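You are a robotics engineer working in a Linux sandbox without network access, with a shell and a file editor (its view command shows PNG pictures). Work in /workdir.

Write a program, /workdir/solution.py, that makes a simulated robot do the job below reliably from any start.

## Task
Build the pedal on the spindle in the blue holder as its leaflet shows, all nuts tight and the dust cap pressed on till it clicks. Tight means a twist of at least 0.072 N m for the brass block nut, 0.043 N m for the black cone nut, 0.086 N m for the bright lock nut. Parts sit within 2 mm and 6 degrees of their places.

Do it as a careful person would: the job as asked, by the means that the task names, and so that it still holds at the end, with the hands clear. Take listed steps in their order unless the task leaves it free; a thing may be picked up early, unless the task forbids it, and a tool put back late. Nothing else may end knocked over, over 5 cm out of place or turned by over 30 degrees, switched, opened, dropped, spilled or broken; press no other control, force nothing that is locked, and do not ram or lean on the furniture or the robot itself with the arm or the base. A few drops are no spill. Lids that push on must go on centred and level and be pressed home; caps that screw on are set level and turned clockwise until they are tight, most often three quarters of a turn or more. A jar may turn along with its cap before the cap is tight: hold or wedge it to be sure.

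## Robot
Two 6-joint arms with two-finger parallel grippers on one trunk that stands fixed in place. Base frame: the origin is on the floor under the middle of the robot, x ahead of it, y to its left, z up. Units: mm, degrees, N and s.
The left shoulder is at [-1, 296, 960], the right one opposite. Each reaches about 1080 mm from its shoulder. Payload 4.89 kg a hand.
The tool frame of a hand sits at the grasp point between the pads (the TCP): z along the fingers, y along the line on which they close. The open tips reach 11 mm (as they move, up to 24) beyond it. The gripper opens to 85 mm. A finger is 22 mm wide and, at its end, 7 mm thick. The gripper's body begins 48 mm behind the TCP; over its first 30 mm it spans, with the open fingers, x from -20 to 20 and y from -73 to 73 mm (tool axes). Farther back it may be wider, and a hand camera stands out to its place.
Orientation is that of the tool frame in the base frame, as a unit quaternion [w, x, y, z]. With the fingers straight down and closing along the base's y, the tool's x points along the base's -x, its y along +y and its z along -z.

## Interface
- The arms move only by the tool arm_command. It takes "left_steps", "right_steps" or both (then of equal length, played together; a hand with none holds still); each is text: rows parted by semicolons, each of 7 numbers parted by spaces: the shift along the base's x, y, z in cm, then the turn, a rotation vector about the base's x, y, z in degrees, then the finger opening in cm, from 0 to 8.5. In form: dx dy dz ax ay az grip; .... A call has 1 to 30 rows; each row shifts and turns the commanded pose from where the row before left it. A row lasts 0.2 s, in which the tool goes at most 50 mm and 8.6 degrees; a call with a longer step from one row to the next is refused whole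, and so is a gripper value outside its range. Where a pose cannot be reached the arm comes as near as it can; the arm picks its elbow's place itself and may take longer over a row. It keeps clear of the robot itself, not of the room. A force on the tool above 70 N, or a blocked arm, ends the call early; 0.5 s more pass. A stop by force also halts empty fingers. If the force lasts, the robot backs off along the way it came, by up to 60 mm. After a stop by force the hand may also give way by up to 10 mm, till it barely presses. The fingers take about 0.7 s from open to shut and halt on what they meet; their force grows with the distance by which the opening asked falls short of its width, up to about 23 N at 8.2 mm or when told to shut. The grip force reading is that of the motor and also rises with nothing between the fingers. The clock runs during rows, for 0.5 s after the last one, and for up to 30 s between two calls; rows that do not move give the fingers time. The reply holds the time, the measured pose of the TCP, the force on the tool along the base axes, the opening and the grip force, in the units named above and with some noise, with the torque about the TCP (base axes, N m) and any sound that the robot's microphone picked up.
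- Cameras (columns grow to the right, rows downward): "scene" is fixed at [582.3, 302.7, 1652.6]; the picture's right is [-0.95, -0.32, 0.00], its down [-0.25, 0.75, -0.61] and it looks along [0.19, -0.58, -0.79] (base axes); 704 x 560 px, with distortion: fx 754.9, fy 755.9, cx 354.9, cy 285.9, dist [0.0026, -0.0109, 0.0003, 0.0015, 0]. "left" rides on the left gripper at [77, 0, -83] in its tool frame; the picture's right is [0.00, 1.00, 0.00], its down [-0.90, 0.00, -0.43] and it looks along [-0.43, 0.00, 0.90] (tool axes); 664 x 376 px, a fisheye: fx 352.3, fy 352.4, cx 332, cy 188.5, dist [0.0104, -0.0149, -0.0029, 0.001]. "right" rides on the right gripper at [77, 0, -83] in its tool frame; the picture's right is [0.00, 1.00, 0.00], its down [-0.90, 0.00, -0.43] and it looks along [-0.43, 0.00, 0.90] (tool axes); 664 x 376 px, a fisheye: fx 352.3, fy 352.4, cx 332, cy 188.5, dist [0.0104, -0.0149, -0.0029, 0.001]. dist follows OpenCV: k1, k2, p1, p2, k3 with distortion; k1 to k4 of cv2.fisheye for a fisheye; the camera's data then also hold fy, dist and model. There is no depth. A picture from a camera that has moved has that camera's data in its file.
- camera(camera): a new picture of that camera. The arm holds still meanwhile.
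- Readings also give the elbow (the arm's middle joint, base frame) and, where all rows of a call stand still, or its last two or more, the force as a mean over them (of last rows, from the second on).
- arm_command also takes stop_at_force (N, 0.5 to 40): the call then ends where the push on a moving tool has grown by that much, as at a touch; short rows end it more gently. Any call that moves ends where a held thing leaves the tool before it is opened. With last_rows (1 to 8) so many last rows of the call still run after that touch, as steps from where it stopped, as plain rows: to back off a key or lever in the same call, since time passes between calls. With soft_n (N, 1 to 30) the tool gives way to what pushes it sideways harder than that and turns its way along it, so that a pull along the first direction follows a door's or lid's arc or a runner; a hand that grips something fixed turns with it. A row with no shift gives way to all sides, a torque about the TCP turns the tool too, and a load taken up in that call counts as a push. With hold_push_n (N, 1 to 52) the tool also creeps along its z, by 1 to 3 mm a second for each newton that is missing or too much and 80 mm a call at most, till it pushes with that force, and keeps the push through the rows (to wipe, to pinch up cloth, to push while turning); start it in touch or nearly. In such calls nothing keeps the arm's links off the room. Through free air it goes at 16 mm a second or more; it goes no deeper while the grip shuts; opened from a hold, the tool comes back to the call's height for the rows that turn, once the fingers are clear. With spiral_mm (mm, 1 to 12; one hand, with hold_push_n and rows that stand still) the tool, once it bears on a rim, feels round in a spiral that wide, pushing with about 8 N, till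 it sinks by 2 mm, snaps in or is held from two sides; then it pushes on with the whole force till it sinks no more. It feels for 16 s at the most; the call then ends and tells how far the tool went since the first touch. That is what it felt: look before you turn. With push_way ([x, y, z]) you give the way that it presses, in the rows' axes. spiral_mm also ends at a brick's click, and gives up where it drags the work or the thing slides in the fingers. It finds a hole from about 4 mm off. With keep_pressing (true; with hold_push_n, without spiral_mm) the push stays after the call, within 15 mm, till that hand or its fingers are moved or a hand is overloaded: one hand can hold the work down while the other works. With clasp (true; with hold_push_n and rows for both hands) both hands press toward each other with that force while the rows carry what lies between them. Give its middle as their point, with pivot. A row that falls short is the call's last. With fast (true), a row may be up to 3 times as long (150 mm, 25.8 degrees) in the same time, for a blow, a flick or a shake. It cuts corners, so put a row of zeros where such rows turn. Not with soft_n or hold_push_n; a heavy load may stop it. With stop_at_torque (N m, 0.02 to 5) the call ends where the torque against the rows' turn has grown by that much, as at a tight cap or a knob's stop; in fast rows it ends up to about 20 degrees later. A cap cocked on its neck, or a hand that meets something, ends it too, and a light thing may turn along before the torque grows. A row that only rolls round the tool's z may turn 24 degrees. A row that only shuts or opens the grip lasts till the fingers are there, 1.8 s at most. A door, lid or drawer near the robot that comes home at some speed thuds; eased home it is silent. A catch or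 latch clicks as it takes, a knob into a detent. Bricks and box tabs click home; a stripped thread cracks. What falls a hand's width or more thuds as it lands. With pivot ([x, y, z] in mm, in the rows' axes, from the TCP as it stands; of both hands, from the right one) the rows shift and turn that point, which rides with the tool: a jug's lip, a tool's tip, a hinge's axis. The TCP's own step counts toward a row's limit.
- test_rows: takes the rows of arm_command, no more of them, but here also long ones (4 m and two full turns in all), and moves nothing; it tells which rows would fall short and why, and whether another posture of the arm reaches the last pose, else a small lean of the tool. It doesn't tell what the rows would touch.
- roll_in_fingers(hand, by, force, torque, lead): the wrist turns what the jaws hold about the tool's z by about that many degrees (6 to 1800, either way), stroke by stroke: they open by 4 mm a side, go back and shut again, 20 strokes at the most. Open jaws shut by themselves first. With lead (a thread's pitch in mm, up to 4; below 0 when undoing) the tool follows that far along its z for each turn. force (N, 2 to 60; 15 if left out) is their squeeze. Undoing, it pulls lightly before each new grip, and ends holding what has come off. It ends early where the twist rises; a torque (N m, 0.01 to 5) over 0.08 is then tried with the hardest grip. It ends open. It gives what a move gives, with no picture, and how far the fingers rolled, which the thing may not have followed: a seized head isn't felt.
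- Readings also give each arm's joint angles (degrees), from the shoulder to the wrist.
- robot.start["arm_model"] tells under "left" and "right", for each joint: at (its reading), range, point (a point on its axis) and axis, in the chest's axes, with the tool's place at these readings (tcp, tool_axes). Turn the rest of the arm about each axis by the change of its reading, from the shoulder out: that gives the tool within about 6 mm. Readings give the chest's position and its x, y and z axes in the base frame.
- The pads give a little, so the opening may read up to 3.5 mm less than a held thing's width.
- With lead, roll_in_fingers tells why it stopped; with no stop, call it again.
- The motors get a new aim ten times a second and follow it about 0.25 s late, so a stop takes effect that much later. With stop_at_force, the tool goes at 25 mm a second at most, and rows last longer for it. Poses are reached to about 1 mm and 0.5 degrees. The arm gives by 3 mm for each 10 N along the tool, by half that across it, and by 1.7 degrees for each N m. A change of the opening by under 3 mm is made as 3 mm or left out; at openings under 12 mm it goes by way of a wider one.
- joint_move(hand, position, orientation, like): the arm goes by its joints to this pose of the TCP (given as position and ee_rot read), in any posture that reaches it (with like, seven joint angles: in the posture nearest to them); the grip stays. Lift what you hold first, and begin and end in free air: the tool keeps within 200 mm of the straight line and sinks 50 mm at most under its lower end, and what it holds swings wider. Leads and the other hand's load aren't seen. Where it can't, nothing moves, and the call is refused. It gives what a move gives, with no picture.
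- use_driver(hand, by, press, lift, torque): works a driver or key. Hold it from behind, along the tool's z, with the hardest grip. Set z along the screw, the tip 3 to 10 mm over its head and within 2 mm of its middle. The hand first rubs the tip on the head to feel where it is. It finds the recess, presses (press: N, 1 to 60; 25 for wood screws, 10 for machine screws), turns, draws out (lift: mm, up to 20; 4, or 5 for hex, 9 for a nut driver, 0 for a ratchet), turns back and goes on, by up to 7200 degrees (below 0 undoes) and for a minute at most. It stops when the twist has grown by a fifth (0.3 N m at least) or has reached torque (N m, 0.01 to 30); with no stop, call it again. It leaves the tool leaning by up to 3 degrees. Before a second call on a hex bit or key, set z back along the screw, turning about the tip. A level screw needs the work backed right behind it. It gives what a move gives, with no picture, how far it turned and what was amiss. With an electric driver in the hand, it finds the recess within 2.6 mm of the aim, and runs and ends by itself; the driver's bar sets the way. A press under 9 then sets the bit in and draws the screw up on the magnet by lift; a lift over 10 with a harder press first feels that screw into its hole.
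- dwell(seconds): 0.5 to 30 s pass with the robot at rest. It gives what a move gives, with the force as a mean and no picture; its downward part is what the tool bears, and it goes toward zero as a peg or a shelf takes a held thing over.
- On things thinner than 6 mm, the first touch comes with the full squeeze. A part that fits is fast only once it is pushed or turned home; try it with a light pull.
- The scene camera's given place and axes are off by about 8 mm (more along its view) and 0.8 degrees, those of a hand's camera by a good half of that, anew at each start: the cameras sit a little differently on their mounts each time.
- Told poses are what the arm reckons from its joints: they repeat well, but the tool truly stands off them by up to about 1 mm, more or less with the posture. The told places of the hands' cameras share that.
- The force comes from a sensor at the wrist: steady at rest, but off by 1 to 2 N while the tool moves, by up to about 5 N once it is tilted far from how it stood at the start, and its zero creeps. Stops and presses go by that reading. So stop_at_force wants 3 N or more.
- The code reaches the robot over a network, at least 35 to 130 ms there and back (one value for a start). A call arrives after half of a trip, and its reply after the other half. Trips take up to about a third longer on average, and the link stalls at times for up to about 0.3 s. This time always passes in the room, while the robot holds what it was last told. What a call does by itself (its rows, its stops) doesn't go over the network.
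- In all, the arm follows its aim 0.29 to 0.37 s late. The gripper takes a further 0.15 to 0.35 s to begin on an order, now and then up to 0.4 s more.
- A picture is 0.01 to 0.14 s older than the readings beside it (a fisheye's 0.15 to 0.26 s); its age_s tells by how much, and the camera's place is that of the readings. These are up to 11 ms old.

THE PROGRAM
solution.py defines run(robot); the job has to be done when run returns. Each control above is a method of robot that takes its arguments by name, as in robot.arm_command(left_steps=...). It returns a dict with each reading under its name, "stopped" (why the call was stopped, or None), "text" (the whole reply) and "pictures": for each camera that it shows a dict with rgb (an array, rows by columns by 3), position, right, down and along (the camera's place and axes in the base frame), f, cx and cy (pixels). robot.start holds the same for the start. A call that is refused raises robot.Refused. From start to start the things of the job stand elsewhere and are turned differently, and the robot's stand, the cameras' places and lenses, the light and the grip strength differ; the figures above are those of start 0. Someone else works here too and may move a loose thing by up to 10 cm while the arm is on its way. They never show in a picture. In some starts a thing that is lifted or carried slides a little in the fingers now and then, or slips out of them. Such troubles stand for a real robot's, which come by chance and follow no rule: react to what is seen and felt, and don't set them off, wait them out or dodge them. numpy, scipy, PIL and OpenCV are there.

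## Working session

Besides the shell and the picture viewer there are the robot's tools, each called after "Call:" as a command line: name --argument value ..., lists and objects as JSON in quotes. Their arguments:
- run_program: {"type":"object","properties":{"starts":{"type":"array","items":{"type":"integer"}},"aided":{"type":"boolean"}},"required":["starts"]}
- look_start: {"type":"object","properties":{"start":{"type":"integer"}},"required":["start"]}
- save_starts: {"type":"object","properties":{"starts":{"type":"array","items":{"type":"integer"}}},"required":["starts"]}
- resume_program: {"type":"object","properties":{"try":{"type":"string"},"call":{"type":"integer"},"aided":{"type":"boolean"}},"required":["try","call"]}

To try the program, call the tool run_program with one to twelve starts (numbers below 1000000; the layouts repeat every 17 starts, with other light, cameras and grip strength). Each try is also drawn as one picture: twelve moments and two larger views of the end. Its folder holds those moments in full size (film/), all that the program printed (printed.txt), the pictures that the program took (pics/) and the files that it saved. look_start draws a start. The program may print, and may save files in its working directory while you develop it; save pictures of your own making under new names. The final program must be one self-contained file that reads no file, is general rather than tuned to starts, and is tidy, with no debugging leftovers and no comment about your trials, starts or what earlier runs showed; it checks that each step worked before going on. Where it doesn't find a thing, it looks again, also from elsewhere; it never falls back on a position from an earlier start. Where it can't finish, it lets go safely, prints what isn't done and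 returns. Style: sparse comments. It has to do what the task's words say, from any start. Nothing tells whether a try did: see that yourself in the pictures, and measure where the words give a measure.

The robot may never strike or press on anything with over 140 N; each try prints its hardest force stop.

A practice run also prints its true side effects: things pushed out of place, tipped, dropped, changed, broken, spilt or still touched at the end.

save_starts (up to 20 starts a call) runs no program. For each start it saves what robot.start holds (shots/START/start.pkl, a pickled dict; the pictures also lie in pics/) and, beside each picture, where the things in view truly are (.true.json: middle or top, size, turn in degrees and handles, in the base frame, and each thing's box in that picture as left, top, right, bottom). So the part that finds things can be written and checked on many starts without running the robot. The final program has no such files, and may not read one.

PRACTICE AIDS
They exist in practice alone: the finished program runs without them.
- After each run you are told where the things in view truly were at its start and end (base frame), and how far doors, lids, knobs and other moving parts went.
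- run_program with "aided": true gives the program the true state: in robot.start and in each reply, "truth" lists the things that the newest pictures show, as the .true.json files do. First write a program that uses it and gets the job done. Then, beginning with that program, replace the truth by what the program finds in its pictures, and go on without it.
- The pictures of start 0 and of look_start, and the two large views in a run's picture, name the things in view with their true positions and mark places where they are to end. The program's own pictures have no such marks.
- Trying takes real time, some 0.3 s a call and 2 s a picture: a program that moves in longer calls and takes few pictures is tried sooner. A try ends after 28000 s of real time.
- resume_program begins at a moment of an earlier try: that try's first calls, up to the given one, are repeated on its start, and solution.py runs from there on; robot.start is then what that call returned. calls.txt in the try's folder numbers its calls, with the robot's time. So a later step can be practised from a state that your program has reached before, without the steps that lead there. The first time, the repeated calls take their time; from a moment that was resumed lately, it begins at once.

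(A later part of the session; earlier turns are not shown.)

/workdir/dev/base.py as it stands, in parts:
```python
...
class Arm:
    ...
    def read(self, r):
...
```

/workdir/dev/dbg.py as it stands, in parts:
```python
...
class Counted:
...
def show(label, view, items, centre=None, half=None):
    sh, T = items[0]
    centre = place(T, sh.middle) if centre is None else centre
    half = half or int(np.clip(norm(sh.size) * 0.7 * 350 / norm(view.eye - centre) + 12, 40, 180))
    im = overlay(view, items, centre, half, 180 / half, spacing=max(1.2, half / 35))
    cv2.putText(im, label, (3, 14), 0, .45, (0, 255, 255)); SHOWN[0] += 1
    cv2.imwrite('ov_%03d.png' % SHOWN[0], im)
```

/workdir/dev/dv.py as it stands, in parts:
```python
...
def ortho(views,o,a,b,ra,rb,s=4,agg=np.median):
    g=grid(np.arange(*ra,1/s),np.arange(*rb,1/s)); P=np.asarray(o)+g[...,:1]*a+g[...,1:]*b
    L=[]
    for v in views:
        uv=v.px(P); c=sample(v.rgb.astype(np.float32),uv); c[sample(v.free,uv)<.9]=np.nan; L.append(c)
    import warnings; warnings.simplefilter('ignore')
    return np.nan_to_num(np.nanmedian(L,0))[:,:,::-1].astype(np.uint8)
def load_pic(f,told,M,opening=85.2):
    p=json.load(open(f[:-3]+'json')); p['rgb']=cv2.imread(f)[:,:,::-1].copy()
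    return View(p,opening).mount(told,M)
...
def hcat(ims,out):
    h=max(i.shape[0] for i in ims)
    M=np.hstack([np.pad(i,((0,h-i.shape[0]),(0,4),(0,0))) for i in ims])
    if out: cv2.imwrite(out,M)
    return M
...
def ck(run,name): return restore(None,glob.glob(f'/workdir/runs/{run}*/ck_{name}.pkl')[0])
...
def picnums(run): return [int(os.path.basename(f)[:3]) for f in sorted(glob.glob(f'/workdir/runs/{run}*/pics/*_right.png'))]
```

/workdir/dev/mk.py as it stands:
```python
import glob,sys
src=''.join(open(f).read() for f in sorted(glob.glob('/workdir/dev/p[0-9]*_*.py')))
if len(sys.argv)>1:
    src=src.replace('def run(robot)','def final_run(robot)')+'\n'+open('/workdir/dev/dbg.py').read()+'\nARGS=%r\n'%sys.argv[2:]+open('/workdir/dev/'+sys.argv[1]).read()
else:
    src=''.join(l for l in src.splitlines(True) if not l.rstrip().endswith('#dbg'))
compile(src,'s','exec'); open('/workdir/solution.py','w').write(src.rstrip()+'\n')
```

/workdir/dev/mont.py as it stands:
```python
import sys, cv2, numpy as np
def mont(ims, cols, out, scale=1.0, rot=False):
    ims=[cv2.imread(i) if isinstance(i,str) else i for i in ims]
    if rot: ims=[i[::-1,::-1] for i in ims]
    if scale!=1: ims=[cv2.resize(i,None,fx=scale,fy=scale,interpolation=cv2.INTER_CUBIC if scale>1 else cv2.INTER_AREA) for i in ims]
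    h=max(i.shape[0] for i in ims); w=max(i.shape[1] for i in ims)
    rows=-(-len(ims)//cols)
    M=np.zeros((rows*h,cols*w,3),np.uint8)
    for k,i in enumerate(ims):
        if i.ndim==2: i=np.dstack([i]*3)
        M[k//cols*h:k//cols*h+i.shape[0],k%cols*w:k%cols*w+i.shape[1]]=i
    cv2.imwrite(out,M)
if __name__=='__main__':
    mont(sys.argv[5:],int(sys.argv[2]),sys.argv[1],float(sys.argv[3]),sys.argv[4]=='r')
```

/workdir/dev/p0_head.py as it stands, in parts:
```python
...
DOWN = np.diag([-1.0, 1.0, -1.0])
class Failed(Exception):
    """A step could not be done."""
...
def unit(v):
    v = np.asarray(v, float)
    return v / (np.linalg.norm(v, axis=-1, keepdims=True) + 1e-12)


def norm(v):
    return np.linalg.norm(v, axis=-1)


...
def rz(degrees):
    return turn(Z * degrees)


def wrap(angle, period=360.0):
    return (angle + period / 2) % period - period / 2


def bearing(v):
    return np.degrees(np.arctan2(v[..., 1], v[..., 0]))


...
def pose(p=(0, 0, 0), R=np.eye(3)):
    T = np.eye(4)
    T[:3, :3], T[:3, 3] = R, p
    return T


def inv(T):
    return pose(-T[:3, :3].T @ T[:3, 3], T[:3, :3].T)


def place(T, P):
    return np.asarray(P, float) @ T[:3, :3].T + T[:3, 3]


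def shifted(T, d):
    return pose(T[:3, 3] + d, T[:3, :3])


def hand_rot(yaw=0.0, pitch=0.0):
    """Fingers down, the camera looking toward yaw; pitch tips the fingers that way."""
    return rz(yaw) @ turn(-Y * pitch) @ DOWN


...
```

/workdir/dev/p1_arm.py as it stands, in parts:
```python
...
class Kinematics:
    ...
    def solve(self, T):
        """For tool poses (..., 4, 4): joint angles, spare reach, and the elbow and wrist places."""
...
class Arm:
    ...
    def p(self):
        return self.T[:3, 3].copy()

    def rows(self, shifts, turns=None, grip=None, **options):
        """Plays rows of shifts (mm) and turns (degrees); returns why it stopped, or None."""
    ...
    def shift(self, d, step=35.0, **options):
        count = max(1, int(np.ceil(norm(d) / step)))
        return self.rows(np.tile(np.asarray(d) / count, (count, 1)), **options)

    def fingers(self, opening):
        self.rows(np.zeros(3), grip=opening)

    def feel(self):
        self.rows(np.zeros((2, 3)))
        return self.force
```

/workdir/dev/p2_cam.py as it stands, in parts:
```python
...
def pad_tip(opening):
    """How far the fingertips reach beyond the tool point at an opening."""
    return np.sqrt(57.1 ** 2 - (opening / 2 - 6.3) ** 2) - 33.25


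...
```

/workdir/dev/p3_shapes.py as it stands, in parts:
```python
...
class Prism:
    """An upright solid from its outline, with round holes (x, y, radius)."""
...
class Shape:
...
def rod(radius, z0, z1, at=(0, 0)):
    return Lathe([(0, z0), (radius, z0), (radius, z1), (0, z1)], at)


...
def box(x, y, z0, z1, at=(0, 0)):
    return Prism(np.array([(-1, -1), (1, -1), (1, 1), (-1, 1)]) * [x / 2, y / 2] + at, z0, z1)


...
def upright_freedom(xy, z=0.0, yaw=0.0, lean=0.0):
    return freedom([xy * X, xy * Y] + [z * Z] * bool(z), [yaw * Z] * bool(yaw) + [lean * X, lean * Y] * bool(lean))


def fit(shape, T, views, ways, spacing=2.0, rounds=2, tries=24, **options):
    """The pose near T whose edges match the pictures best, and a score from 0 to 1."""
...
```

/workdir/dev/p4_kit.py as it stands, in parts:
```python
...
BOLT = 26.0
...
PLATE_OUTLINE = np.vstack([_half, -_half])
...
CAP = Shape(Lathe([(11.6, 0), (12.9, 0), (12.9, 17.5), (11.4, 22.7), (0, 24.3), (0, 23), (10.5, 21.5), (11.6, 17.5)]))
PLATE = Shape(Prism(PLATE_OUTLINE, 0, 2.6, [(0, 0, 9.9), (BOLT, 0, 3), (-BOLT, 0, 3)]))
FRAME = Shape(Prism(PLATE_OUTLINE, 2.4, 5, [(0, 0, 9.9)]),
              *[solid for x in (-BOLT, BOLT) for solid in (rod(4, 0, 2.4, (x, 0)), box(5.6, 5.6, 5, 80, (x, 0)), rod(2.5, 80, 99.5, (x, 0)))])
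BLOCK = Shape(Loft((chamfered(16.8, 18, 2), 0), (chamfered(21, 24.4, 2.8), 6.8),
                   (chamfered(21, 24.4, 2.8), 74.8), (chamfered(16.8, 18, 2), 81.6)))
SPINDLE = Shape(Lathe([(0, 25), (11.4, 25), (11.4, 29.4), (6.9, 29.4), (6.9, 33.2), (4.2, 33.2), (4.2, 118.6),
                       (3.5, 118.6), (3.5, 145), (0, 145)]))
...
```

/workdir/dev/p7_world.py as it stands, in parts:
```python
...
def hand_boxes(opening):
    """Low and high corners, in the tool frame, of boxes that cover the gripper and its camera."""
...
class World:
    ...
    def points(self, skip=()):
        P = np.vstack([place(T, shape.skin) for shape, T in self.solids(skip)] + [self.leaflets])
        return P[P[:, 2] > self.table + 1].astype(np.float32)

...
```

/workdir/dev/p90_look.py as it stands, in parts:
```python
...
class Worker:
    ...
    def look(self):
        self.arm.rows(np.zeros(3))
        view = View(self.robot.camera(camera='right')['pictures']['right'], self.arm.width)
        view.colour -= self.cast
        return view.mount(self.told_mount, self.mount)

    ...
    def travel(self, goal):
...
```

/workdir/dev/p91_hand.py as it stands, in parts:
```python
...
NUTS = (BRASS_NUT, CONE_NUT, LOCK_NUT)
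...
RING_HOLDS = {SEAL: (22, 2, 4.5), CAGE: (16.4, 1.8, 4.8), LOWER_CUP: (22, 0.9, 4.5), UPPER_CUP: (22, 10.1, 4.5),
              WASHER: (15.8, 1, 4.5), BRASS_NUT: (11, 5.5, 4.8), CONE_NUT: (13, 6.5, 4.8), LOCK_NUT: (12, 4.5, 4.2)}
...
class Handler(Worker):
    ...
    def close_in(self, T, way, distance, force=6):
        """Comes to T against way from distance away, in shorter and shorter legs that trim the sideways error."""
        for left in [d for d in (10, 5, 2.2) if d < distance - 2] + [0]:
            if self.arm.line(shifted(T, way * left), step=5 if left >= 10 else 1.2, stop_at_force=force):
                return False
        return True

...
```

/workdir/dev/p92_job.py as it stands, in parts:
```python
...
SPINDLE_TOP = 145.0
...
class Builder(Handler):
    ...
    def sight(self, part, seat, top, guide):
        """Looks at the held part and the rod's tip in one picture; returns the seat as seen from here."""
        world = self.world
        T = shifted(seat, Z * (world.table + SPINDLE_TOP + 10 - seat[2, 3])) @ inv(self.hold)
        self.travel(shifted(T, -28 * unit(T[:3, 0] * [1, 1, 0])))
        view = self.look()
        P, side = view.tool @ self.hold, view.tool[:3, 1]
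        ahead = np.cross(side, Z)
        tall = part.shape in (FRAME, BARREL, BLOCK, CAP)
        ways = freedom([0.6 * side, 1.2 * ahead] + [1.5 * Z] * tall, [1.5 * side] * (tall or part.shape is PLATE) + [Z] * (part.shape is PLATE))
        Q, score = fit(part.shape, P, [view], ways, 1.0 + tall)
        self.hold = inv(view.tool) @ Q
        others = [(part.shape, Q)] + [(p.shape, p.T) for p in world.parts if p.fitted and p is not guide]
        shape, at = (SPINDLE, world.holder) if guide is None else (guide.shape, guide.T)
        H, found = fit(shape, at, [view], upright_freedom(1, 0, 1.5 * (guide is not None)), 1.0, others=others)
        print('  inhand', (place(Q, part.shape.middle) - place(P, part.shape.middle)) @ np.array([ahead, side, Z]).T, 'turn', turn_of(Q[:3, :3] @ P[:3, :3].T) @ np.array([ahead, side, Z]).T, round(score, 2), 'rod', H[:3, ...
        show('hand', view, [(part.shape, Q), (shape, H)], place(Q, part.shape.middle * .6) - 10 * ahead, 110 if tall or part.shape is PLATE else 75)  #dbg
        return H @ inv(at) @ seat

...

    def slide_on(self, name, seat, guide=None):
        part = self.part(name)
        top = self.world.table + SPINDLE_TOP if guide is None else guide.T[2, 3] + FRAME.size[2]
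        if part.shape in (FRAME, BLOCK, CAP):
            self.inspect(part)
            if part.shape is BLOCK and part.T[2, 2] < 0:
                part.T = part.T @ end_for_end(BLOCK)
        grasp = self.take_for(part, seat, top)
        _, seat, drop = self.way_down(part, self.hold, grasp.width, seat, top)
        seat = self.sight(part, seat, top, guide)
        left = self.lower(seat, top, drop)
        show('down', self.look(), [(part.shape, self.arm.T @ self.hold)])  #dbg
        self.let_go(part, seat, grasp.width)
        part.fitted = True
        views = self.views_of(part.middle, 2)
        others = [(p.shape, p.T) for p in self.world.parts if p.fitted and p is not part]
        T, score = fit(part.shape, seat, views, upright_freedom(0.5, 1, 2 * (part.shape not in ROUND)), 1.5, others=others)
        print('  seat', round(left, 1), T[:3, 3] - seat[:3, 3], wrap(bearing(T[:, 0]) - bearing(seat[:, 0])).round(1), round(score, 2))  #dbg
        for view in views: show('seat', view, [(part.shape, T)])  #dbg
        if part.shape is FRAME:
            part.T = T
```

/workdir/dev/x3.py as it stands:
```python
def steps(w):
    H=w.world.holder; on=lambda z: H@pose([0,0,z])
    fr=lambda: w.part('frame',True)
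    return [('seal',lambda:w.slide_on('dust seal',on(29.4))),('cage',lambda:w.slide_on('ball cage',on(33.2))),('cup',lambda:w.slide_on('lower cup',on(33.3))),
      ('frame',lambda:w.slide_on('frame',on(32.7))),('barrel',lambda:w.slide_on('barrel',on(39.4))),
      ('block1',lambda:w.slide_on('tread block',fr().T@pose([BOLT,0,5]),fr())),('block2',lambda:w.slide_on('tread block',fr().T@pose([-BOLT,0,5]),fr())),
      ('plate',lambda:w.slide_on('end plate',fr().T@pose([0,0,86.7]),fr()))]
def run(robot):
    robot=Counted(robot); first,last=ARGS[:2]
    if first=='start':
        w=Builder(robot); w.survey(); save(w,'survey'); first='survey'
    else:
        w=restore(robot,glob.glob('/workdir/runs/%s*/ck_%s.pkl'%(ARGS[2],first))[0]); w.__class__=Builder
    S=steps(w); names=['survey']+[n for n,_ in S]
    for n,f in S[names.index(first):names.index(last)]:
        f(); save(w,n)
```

View /workdir/pics/m.png

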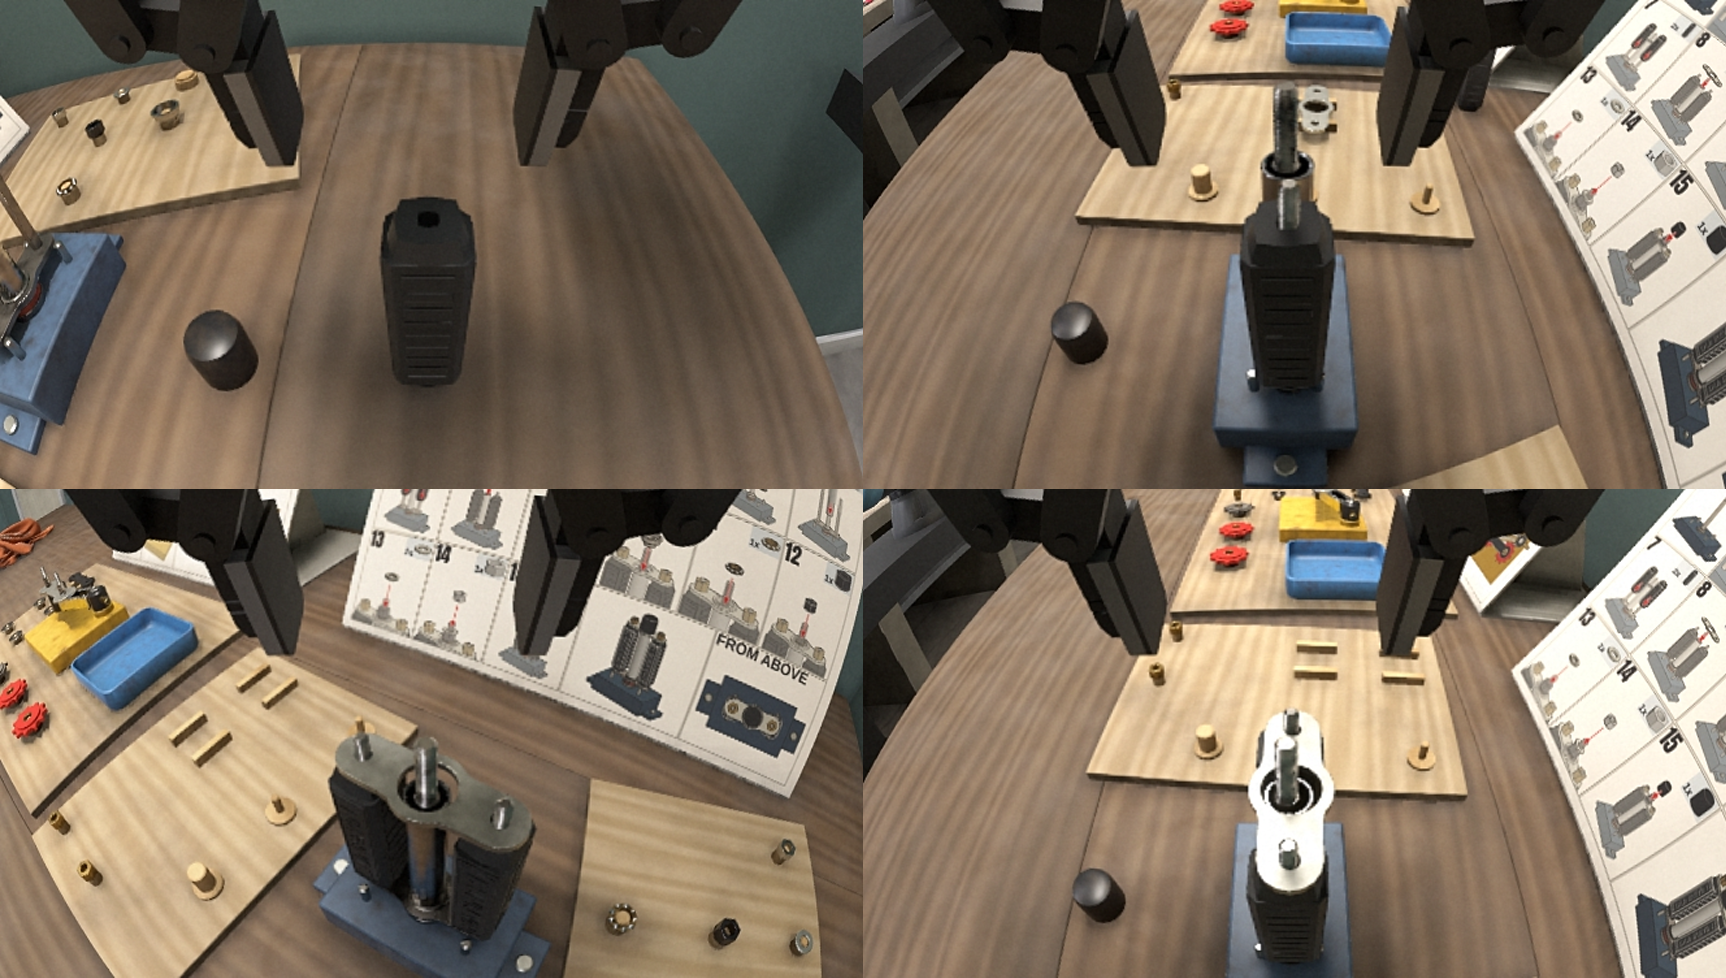

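```bash
cd /workdir/dev; python - <<'E'
s=open('p4_kit.py').read()
s=s.replace("""FRAME = Shape(Prism(PLATE_OUTLINE, 2.4, 5, [(0, 0, 9.9)]),
              *[solid for x in (-BOLT, BOLT) for solid in (rod(4, 0, 2.4, (x, 0)), box(5.6, 5.6, 5, 80, (x, 0)), rod(2.5, 80, 99.5, (x, 0)))])
""","""BOLTS = [Shape(box(5.6, 5.6, 5, 80, (x, 0)), rod(2.5, 80, 99.5, (x, 0))) for x in (-BOLT, BOLT)]
BOTH_BOLTS = BOLTS[0] + BOLTS[1]
FRAME = BOTH_BOLTS + Shape(Prism(PLATE_OUTLINE, 2.4, 5, [(0, 0, 9.9)]), *[rod(4, 0, 2.4, (x, 0)) for x in (-BOLT, BOLT)])
""")
open('p4_kit.py','w').write(s)
s=open('p92_job.py').read()
s=s.replace("""        others = [(part.shape, Q)] + [(p.shape, p.T) for p in world.parts if p.fitted and p is not guide]
        shape, at = (SPINDLE, world.holder) if guide is None else (guide.shape, guide.T)
        H, found = fit(shape, at, [view], upright_freedom(1, 0, 1.5 * (guide is not None)), 1.0, others=others)
""","""        others = [(part.shape, Q)] + [(p.shape, p.T) for p in world.parts if p.fitted and p.shape is not FRAME]
        shape, at = guide, world.holder if guide is SPINDLE else self.part('frame', True).T
        H, found = fit(shape, at, [view], upright_freedom(1, 0, 1.5 * (guide is BOTH_BOLTS)), 1.0, others=others + [(SPINDLE, world.holder)] * (guide is not SPINDLE))
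""")
s=s.replace("""    def slide_on(self, name, seat, guide=None):
        part = self.part(name)
        top = self.world.table + SPINDLE_TOP if guide is None else guide.T[2, 3] + FRAME.size[2]
""","""    def slide_on(self, name, seat, guide=SPINDLE):
        part = self.part(name)
        top = self.world.table + SPINDLE_TOP if guide is SPINDLE else self.part('frame', True).T[2, 3] + FRAME.size[2]
""")
s=s.replace("""        if part.shape is FRAME:
            part.T = T
""","""        if part.shape is FRAME or part.shape in NUTS:
            part.T = T
        return part

    def screw(self, nut, floor, twist):
        arm, world = self.arm, self.world
        flats, height = RING_HOLDS[nut.shape][0], nut.shape.size[2]
        others = [(p.shape, p.T) for p in world.parts if p.fitted and p is not nut and p.shape is not FRAME]
        P = world.points([nut])
        for stroke in range(14):
            q1 = arm.kin.solve(pose(nut.T[:3, 3], DOWN))[0][0]
            yaw = q1 + 140 + wrap(bearing(nut.T[:, 0]) - q1 - 140, 60)
            hand = lambda: pose(nut.T[:3, 3] + Z * (height - 4.2 + pad_tip(flats)), hand_rot(yaw))
            arm.fingers(flats + 8)
            above = shifted(hand(), Z * (world.table + SPINDLE_TOP + 30 - hand()[2, 3]))
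            if stroke:
                arm.shift(Z * (above[2, 3] - arm.p[2]), step=9)
                arm.rows(np.zeros((13, 3)), np.tile(Z * ((yaw - bearing(-arm.aim[:3, 0]) - 150) % 360 + 150) / 13 if False else Z * back / 13, (13, 1)))
            else:
                self.travel(above)
            view = self.look()
            T, score = fit(nut.shape, nut.T, [view], upright_freedom(1, 0, 4), 1.0, others=others)
            show('screw', view, [(nut.shape, T)])  #dbg
            d = T[:3, 3] - nut.T[:3, 3]  #dbg
            dy = wrap(bearing(T[:, 0]) - bearing(nut.T[:, 0]))  #dbg
            if score > 0.4:
                nut.T = T
            yaw = yaw + wrap(bearing(nut.T[:, 0]) - yaw, 60)
            ok = self.close_in(hand(), Z, above[2, 3] - hand()[2, 3], 4)
            arm.feel()
            zero = arm.moment[2]
            arm.fingers(flats - 9)
            F0, w0, z0 = arm.force, arm.width, arm.p[2]
            stopped = arm.rows(np.zeros((25, 3)), np.tile(-12 * Z, (25, 1)), hold_push_n=3, stop_at_torque=0.05)
            arm.aim = arm.T
            back = (yaw - bearing(-arm.T[:3, 0]) + 20) % 360 - 20
            print('  stroke', stroke, 'fit', d[:2], round(dy, 1), round(score, 2), ok, 'z', round(nut.T[2, 3] - world.table, 1), 'w', w0, 'F', F0, arm.force, 'dz', round(arm.p[2] - z0, 1), 'turned', round(back), bool(stopped), 'M', zero, arm.moment[2])  #dbg
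            nut.T = pose(nut.T[:3, 3] - Z * back / 360, rz(-back) @ nut.T[:3, :3])
            if stopped:
                M = []
                for _ in range(7):
                    arm.rows(np.zeros((2, 3)), np.tile(-1.25 * Z, (2, 1)))
                    arm.feel()
                    M.append(round(arm.moment[2] - zero, 2))
                print('  twist', M, arm.width, arm.text.splitlines()[-1])  #dbg
                if max(M) > twist:
                    arm.rows(np.zeros((2, 3)), np.tile(5 * Z, (2, 1)))
                    arm.fingers(flats + 8)
                    arm.shift(30 * Z, step=9)
                    nut.T = pose(nut.T[:3, 3], rz(-5) @ nut.T[:3, :3])
                    return
            back = 300
        raise Failed('nut')

    def press_cap(self, cap):
        arm = self.arm
        arm.fingers(0)
        T = pose(cap.T[:3, 3] + Z * (CAP.size[2] + pad_tip(0)), hand_rot(90))
        self.travel(shifted(T, 20 * Z))
        ok = self.close_in(shifted(T, -8 * Z), Z, 28, 3)
        print('  touch', ok, arm.p - T[:3, 3])  #dbg
        for force in (10, 20, 30, 40, 50):
            arm.rows(np.zeros((10, 3)), hold_push_n=force)
            print('  press', force, arm.p - T[:3, 3], arm.force, arm.text.splitlines()[-2:])  #dbg
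        arm.aim = arm.T
        arm.shift(40 * Z, step=10)
""")
s=s.replace("np.tile(Z * ((yaw - bearing(-arm.aim[:3, 0]) - 150) % 360 + 150) / 13 if False else Z * back / 13, (13, 1))","np.tile(Z * back / 13, (13, 1))")
open('p92_job.py','w').write(s)
s=open('x3.py').read()
s=s.replace("""      ('block1',lambda:w.slide_on('tread block',fr().T@pose([BOLT,0,5]),fr())),('block2',lambda:w.slide_on('tread block',fr().T@pose([-BOLT,0,5]),fr())),
      ('plate',lambda:w.slide_on('end plate',fr().T@pose([0,0,86.7]),fr()))]""",
"""      ('block1',lambda:w.slide_on('tread block',fr().T@pose([BOLT,0,5]),BOLTS[1])),('block2',lambda:w.slide_on('tread block',fr().T@pose([-BOLT,0,5]),BOLTS[0])),
      ('plate',lambda:w.slide_on('end plate',fr().T@pose([0,0,86.7]),BOTH_BOLTS)),
      ('nut1',lambda:w.screw(w.slide_on('brass nut',fr().T@pose([BOLT,0,95.5]),BOLTS[1]),0,.085)),
      ('nut2',lambda:w.screw(w.slide_on('brass nut',fr().T@pose([-BOLT,0,95.5]),BOLTS[0]),0,.085)),
      ('cup2',lambda:w.slide_on('upper cup',on(114.8))),('cage2',lambda:w.slide_on('ball cage',on(121.5))),
      ('cone',lambda:w.screw(w.slide_on('cone nut',on(130)),0,.06)),('washer',lambda:w.slide_on('washer',on(134))),
      ('lock',lambda:w.screw(w.slide_on('lock nut',on(139)),0,.1)),('cap',lambda:w.press_cap(w.slide_on('dust cap',on(124))))]""")
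s=s.replace("Counted(robot)","Counted(robot,limit=600)")
open('x3.py','w').write(s)
E
python mk.py x3.py plate cage2 017_start0
```

```text
(no output)
```

Call:
resume_program --try "017_start0" --call 416

```text
start 0: the program crashed; ended at 1319 s after 424 calls; force stops 0; side effects: pd block is still touched; picture: runs/022_start0/film.png
truly, at the start (base frame, mm): dust seal middle [774.0, -515.0, 759.0], turned -77.0 degrees; ball cage middle [760.0, -451.0, 759.0], turned -77.0 degrees; ball cage middle [867.0, -360.0, 759.0], turned -77.0 degrees; pedal cup middle [836.0, -500.0, 762.0], turned -77.0 degrees; pedal cup middle [821.0, -437.0, 758.0], turned -77.0 degrees; pedal cage frame middle [932.0, -219.0, 790.0], turned -145.0 degrees; chrome barrel middle [769.0, -149.0, 792.0], turned -94.0 degrees; tread block middle [992.0, -8.0, 781.0], turned -93.0 degrees; tread block middle [989.0, -118.0, 762.0], turned -5.0 degrees; outer end plate middle [846.0, -57.0, 759.0], turned -94.0 degrees; spindle washer middle [896.0, -486.0, 758.0], turned -77.0 degrees; brass block nut middle [724.0, -18.0, 761.0], turned -94.0 degrees; brass block nut middle [719.0, -78.0, 761.0], turned -94.0 degrees; black cone nut middle [881.0, -423.0, 761.0], turned -77.0 degrees; bright lock nut middle [957.0, -462.0, 760.0], turned -77.0 degrees; black dust cap middle [717.0, -261.0, 752.0], turned -77.0 degrees
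truly, at the end (base frame, mm): 
ke 7 fit [ 0.58 -0.15] -14.3 0.64 True z 124.6 w 11.2 F [-0.34  0.47 -0.06] [0.8 2.1 2.7] dz -0.7 turned 290 False M -0.03 -0.03
  stroke 8 fit [-0.   -0.17] 0.6 0.67 True z 123.8 w 11.2 F [-0.06  0.31 -0.15] [-0.5  0.4 -0.2] dz -0.9 turned 99 True M -0.03 -0.07
  twist [0.03, 0.01, 0.02, 0.06, 0.06, 0.08, 0.1] 11.2 chest axes: [[1.0, 0.0, 0.0], [0.0, 1.0, 0.0], [0.0, 0.0, 1.0]]
CK nut2 call 771
upper cup plan (1.0, -35, (0.0, 32, array([0., 0., 1.])), 1.0, 4.0)
  pre upper cup [ 0.01 -1.    0.  ] 0.38 pitch -35 yaw 88.0 32 [0. 0. 1.]
  at [ 0.89 -0.03 -0.14]
  width 22.4 22 [-0.55 -1.13 -0.81]
  lifted 22.4 [-0.7 -0.8 -1.1]
  inhand [0.31 0.57 0.  ] turn [0. 0. 0.] 0.35 rod [1.66 5.12 0.  ] 0.0 0.35
  lower False 145.9 118.8 [-0.54  0.25  0.01] [-0.46 -0.58 -0.47]
   try [0.8 0.  0. ] False -0.3
   try [0.4 0.7 0. ] False -0.3
   try [-0.4  0.7  0. ] False -0.2
   try [-0.8  0.   0. ] False -0.3
   try [-0.4 -0.7  0. ] False -0.4
   try [ 0.4 -0.7  0. ] False -0.4
   try [1.6 0.  0. ] False -0.5
   try [1.3 0.9 0. ] False -0.4
   try [0.5 1.5 0. ] False -0.6
   try [-0.5  1.5  0. ] False -0.6
   try [-1.3  0.9  0. ] False -0.6
   try [-1.6  0.   0. ] False -0.4
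   try [-1.3 -0.9  0. ] False -0.7
   try [-0.5 -1.5  0. ] False -0.5
   try [ 0.5 -1.5  0. ] False -0.7
   try [ 1.3 -0.9  0. ] False -0.5
  seat 30.6 [ 0.62 -1.12 -1.99] 0.0 0.22
CK cup2 call 835
ball cage plan (3.1, -35, (0.0, 26.4, array([0., 0., 1.])), 2.9, 11.5)
  pre ball cage [-0.26  0.36  0.  ] 0.53 pitch -35 yaw 58.0 26.4 [0. 0. 1.]
Traceback (most recent call last):
  File "solution.py", line 1585, in run
    f(); save(w,n)
    ~^^
  File "solution.py", line 1574, in <lambda>
    ('cup2',lambda:w.slide_on('upper cup',on(114.8))),('cage2',lambda:w.slide_on('ball cage',on(121.5))),
                                                                      ~~~~~~~~~~^^^^^^^^^^^^^^^^^^^^^^^
  File "solution.py", line 1429, in slide_on
    grasp = self.take_for(part, seat, top)
  File "solution.py", line 1340, in take_for
    self.pick(part, grasp, opening, way)
    ~~~~~~~~~^^^^^^^^^^^^^^^^^^^^^^^^^^^
  File "solution.py", line 1262, in pick
    raise Failed('the hand met something on its way to the ' + part.name)
<run_path>.Failed: the hand met something on its way to the ball cage
```

```bash
cd /workdir; head -34 runs/022_start0/printed.txt | cut -c1-210; ls runs/022_start0/ov_* | wc -l; python dev/mont.py pics/m.png 4 1 n runs/022_start0/ov_002.png runs/022_start0/ov_016.png runs/022_start0/ov_017.png $(ls runs/022_start0/ov_* | tail -6) $(ls runs/022_start0/film/* | tail -1 | head -0)
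```

```text
brass nut plan (0.0, -35, (0.0, 21, array([0., 0., 1.])), 0.0, 0.0)
  pre brass nut [-1.16 -1.3   0.  ] 0.61 pitch -35 yaw 86.0 21 [0. 0. 1.]
  at [ 0.37 -0.54  0.5 ]
  width 11.2 11 [-0.37 -0.94 -0.48]
  lifted 11.2 [-0.5 -1.1 -0.9]
  inhand [-0.01  0.91  0.  ] turn [0. 0. 0.] 0.47 rod [0.38 0.99 0.  ] 0.0 0.73
  lower False 133.4 129.2 [-0.99  0.19 -0.01] [-0.62 -0.8  -0.8 ]
   try [0.8 0.  0. ] False -0.2
   try [0.4 0.7 0. ] False -0.1
   try [-0.4  0.7  0. ] False -0.1
   try [-0.8  0.   0. ] False -0.2
   try [-0.4 -0.7  0. ] True -3.2
  lower True 129.4 129.2 [-0.09 -0.11 -0.01] [-1.38 -0.8  -1.12]
  seat 0.2 [-0.52 -1.24  0.14] -1.3 0.65
  stroke 0 fit [-0.15 -0.45] 0.8 0.67 True z 129.4 w 11.2 F [-0.52  0.2   0.07] [-0.8  0.3  3.1] dz -0.8 turned 300 False M -0.02 -0.01
  stroke 1 fit [-0.42  0.03] 1.6 0.71 True z 128.6 w 11.2 F [-0.6   0.1  -0.05] [-0.8 -0.2  2.6] dz -1.1 turned 300 False M -0.03 -0.02
  stroke 2 fit [-0.03  0.05] -0.7 0.69 True z 127.7 w 11.2 F [-0.61  0.18  0.25] [-0.4  0.1  2.9] dz -0.9 turned 300 False M -0.02 -0.02
  stroke 3 fit [-0.16  0.1 ] 0.3 0.67 True z 126.9 w 11.2 F [-0.44  0.12  0.25] [0.  0.  2.7] dz -1.0 turned 300 False M -0.04 -0.04
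  stroke 4 fit [ 0.15 -0.1 ] 0.5 0.66 True z 126.0 w 10.9 F [-0.25  0.16  0.5 ] [-0.1 -0.2  2.8] dz -0.8 turned 300 False M -0.04 0.0
  stroke 5 fit [-0.01  0.28] 0.8 0.66 True z 125.2 w 10.9 F [-0.28 -0.09  0.12] [-0.3 -0.2  2.9] dz -1.0 turned 300 False M -0.02 -0.02
  stroke 6 fit [-0.21 -0.33] 0.7 0.64 True z 124.4 w 11.2 F [-0.26  0.12  0.04] [-0.5  0.8  2.1] dz -1.9 turned 300 False M -0.02 -0.01
  stroke 7 fit [-0.23  0.08] 0.2 0.66 True z 123.5 w 10.9 F [-0.47  0.07  0.04] [0.  0.1 1. ] dz -1.4 turned 73 True M -0.02 -0.07
  twist [0.06, 0.02, 0.1, 0.12, 0.11, 0.11, 0.1] 11.6 chest axes: [[1.0, 0.0, 0.0], [0.0, 1.0, 0.0], [0.0, 0.0, 1.0]]
CK nut1 call 572
brass nut plan (0.0, -35, (0.0, 21, array([0., 0., 1.])), 0.0, 0.0)
  pre brass nut [-0.87 -1.49  0.  ] 0.51 pitch -35 yaw 86.0 21 [0. 0. 1.]
  at [-0.5  -0.52  0.1 ]
  width 11.2 11 [-0.34 -0.38 -0.84]
  lifted 11.2 [-0.7 -1.1 -1.4]
  inhand [ 0.03  0.32 -0.  ] turn [0. 0. 0.] 0.56 rod [-0.31  0.48  0.  ] 0.0 0.8
  lower True 129.6 129.2 [-0.2  -0.18 -0.01] [-1.29 -1.25 -1.45]
  seat 0.4 [-0.43  0.32  0.2 ] -0.9 0.68
  stroke 0 fit [ 0.02 -0.48] -1.0 0.69 True z 129.4 w 10.9 F [-0.19  0.47 -0.09] [-0.6  0.1  2.5] dz -0.9 turned 300 False M -0.03 -0.03
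  stroke 1 fit [0.05 0.19] -2.8 0.6 True z 128.6 w 11.2 F [0.08 0.56 0.21] [-1.1 -0.2  2.6] dz -1.0 turned 300 False M -0.04 -0.04
33
```

View /workdir/pics/m.png

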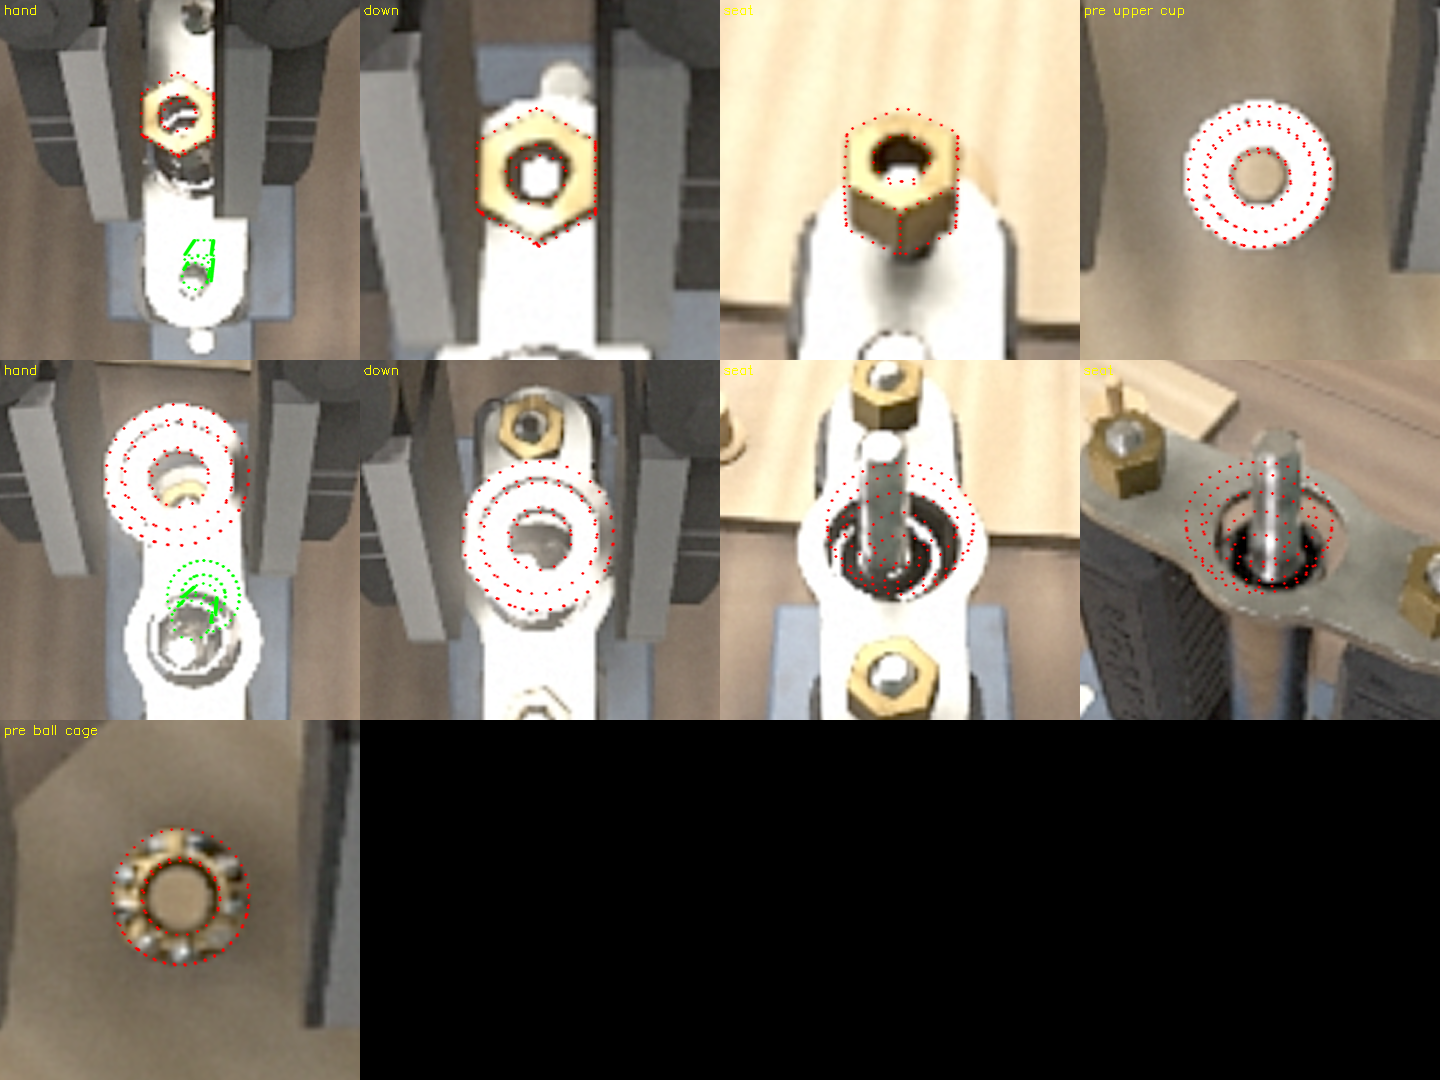

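```bash
cd /workdir; cd dev; python - <<'E'
from dv import *
w=ck('022','nut2')
out=[]
B=[p for p in w.world.parts if p.shape is BLOCK]
for run in ('016','017','022'):
  for n in picnums(run):
    v=load_pic(glob.glob(f'/workdir/runs/{run}*')[0]+f'/pics/{n:03d}_right.png',w.told_mount,w.mount,60)
    for b in B:
        for s in (-1,1):
            nrm=b.T[:3,1]*s; o=b.middle+nrm*12.3
            d=v.eye-o
            if unit(d)@nrm>.4 and norm(d)<230 and run!='016' and (run=='022' or n>380): out.append((unit(d)@nrm/norm(d),run,n,v,o,nrm))
out.sort(key=lambda t:-t[0]); print([(r,n,round(s*1000,1)) for s,r,n,*_ in out[:10]])
ims=[]
for _,r,n,v,o,nrm in out[:8]:
    v.free[:]=1
    im=ortho([v],o,-Z,np.cross(Z,nrm),(-43,43),(-13,13),8).astype(float)
    lo,hi=np.percentile(im[100:-100,50:-50],[1,99]); ims.append(np.clip((im-lo)/(hi-lo)*255,0,255).astype(np.uint8))
hcat(ims,'/workdir/pics/m.png')
E
```

```text
[('017', 396, 3.6), ('017', 427, 3.4), ('017', 427, 3.1), ('022', 629, 2.1)]
```

View /workdir/pics/m.png

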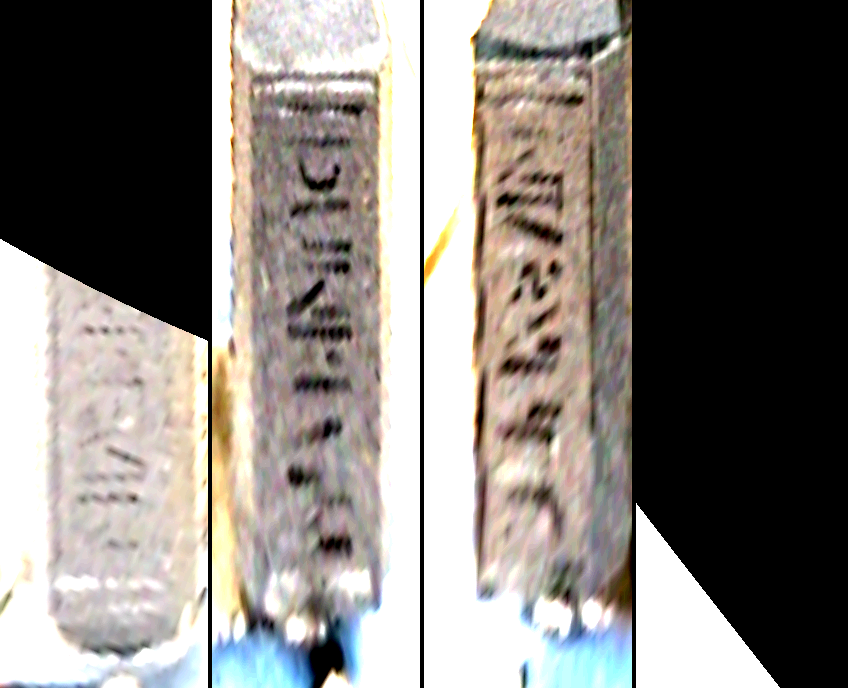

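```bash
cd /workdir; tail -3 runs/022_start0/log.txt | cut -c1-330; grep -h "rod" runs/013_start0/printed.txt runs/015_start0/printed.txt | sed 's/.*rod/rod/'; cd dev; python - <<'E'
from dv import *
w=ck('022','cup2'); W=w.world
L=open('/workdir/runs/022_start0/log.txt').read().splitlines()[-1]
p=np.array(eval(L.split('-> p ')[1].split(' w ')[0]))
part=w.part('ball cage')
T=pose(p,hand_rot(58,-35)); P=W.points([part]); q=place(inv(T),P)
B=hand_boxes(26.4)
for b in B:
    o=np.maximum(b[0]-q,q-b[1]); d=norm(np.maximum(o,0))+np.minimum(o.max(-1),0); i=d.argmin()
    if d[i]<14: print(b.ravel(),d[i].round(1),q[i],P[i])
print(part.T[:3,3],p)
E
```

```text
837 1316.1 arm_command {'right_steps': '30 rows -1.6628 -0.0008 1.6390 0.1273 -0.0101 -0.1021 2.64'} -> p [868.4, -355.2, 824.4] w 26.4 F [0.4, -1.5, 0.3] M [0.11, 0.06, -0.07] | None | {}
838 1317.0 arm_command {'right_steps': '1 rows 0.0000 0.0000 0.0000 0.0000 0.0000 0.0000 2.6400'} -> p [868.4, -355.1, 824.3] w 26.4 F [0.17, -0.87, -0.26] M [0.05, 0.02, -0.08] | None | {}
840 1318.9 arm_command {'right_steps': '7 rows 0.0086 0.0027 -0.4975 -0.0305 0.0114 0.0346 2.6400', 'stop_at_force': 6} -> p [869.1, -355.0, 806.3] w 26.4 F [0.3, -1.0, -0.4] M [0.08, 0.0, -0.1] | stopped in row 6 (right hand): the force on the tool changed by as much as was asked; the commanded pose now lies on the row's line, 
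rod [ 0.31 -0.32  0.  ] 0.0 0.67
rod [0.42 0.3  0.  ] 0.0 0.63
[-19.5   12.2  -60.    19.5   44.2  -15.57] 12.7 [-19.05  56.94 -27.87] [ 837.56 -298.03  818.2 ]
[-19.5   3.2 -60.   19.5  44.2 -38. ] 12.7 [-11.06  56.94 -39.29] [ 837.56 -298.03  832.14]
[-20.  -44.2 -80.   20.   44.2 -48. ] 12.7 [ -4.21  56.94 -49.07] [ 837.56 -298.03  844.08]
[ 866.35 -359.93  756.66] [ 869.1 -355.   806.3]
```

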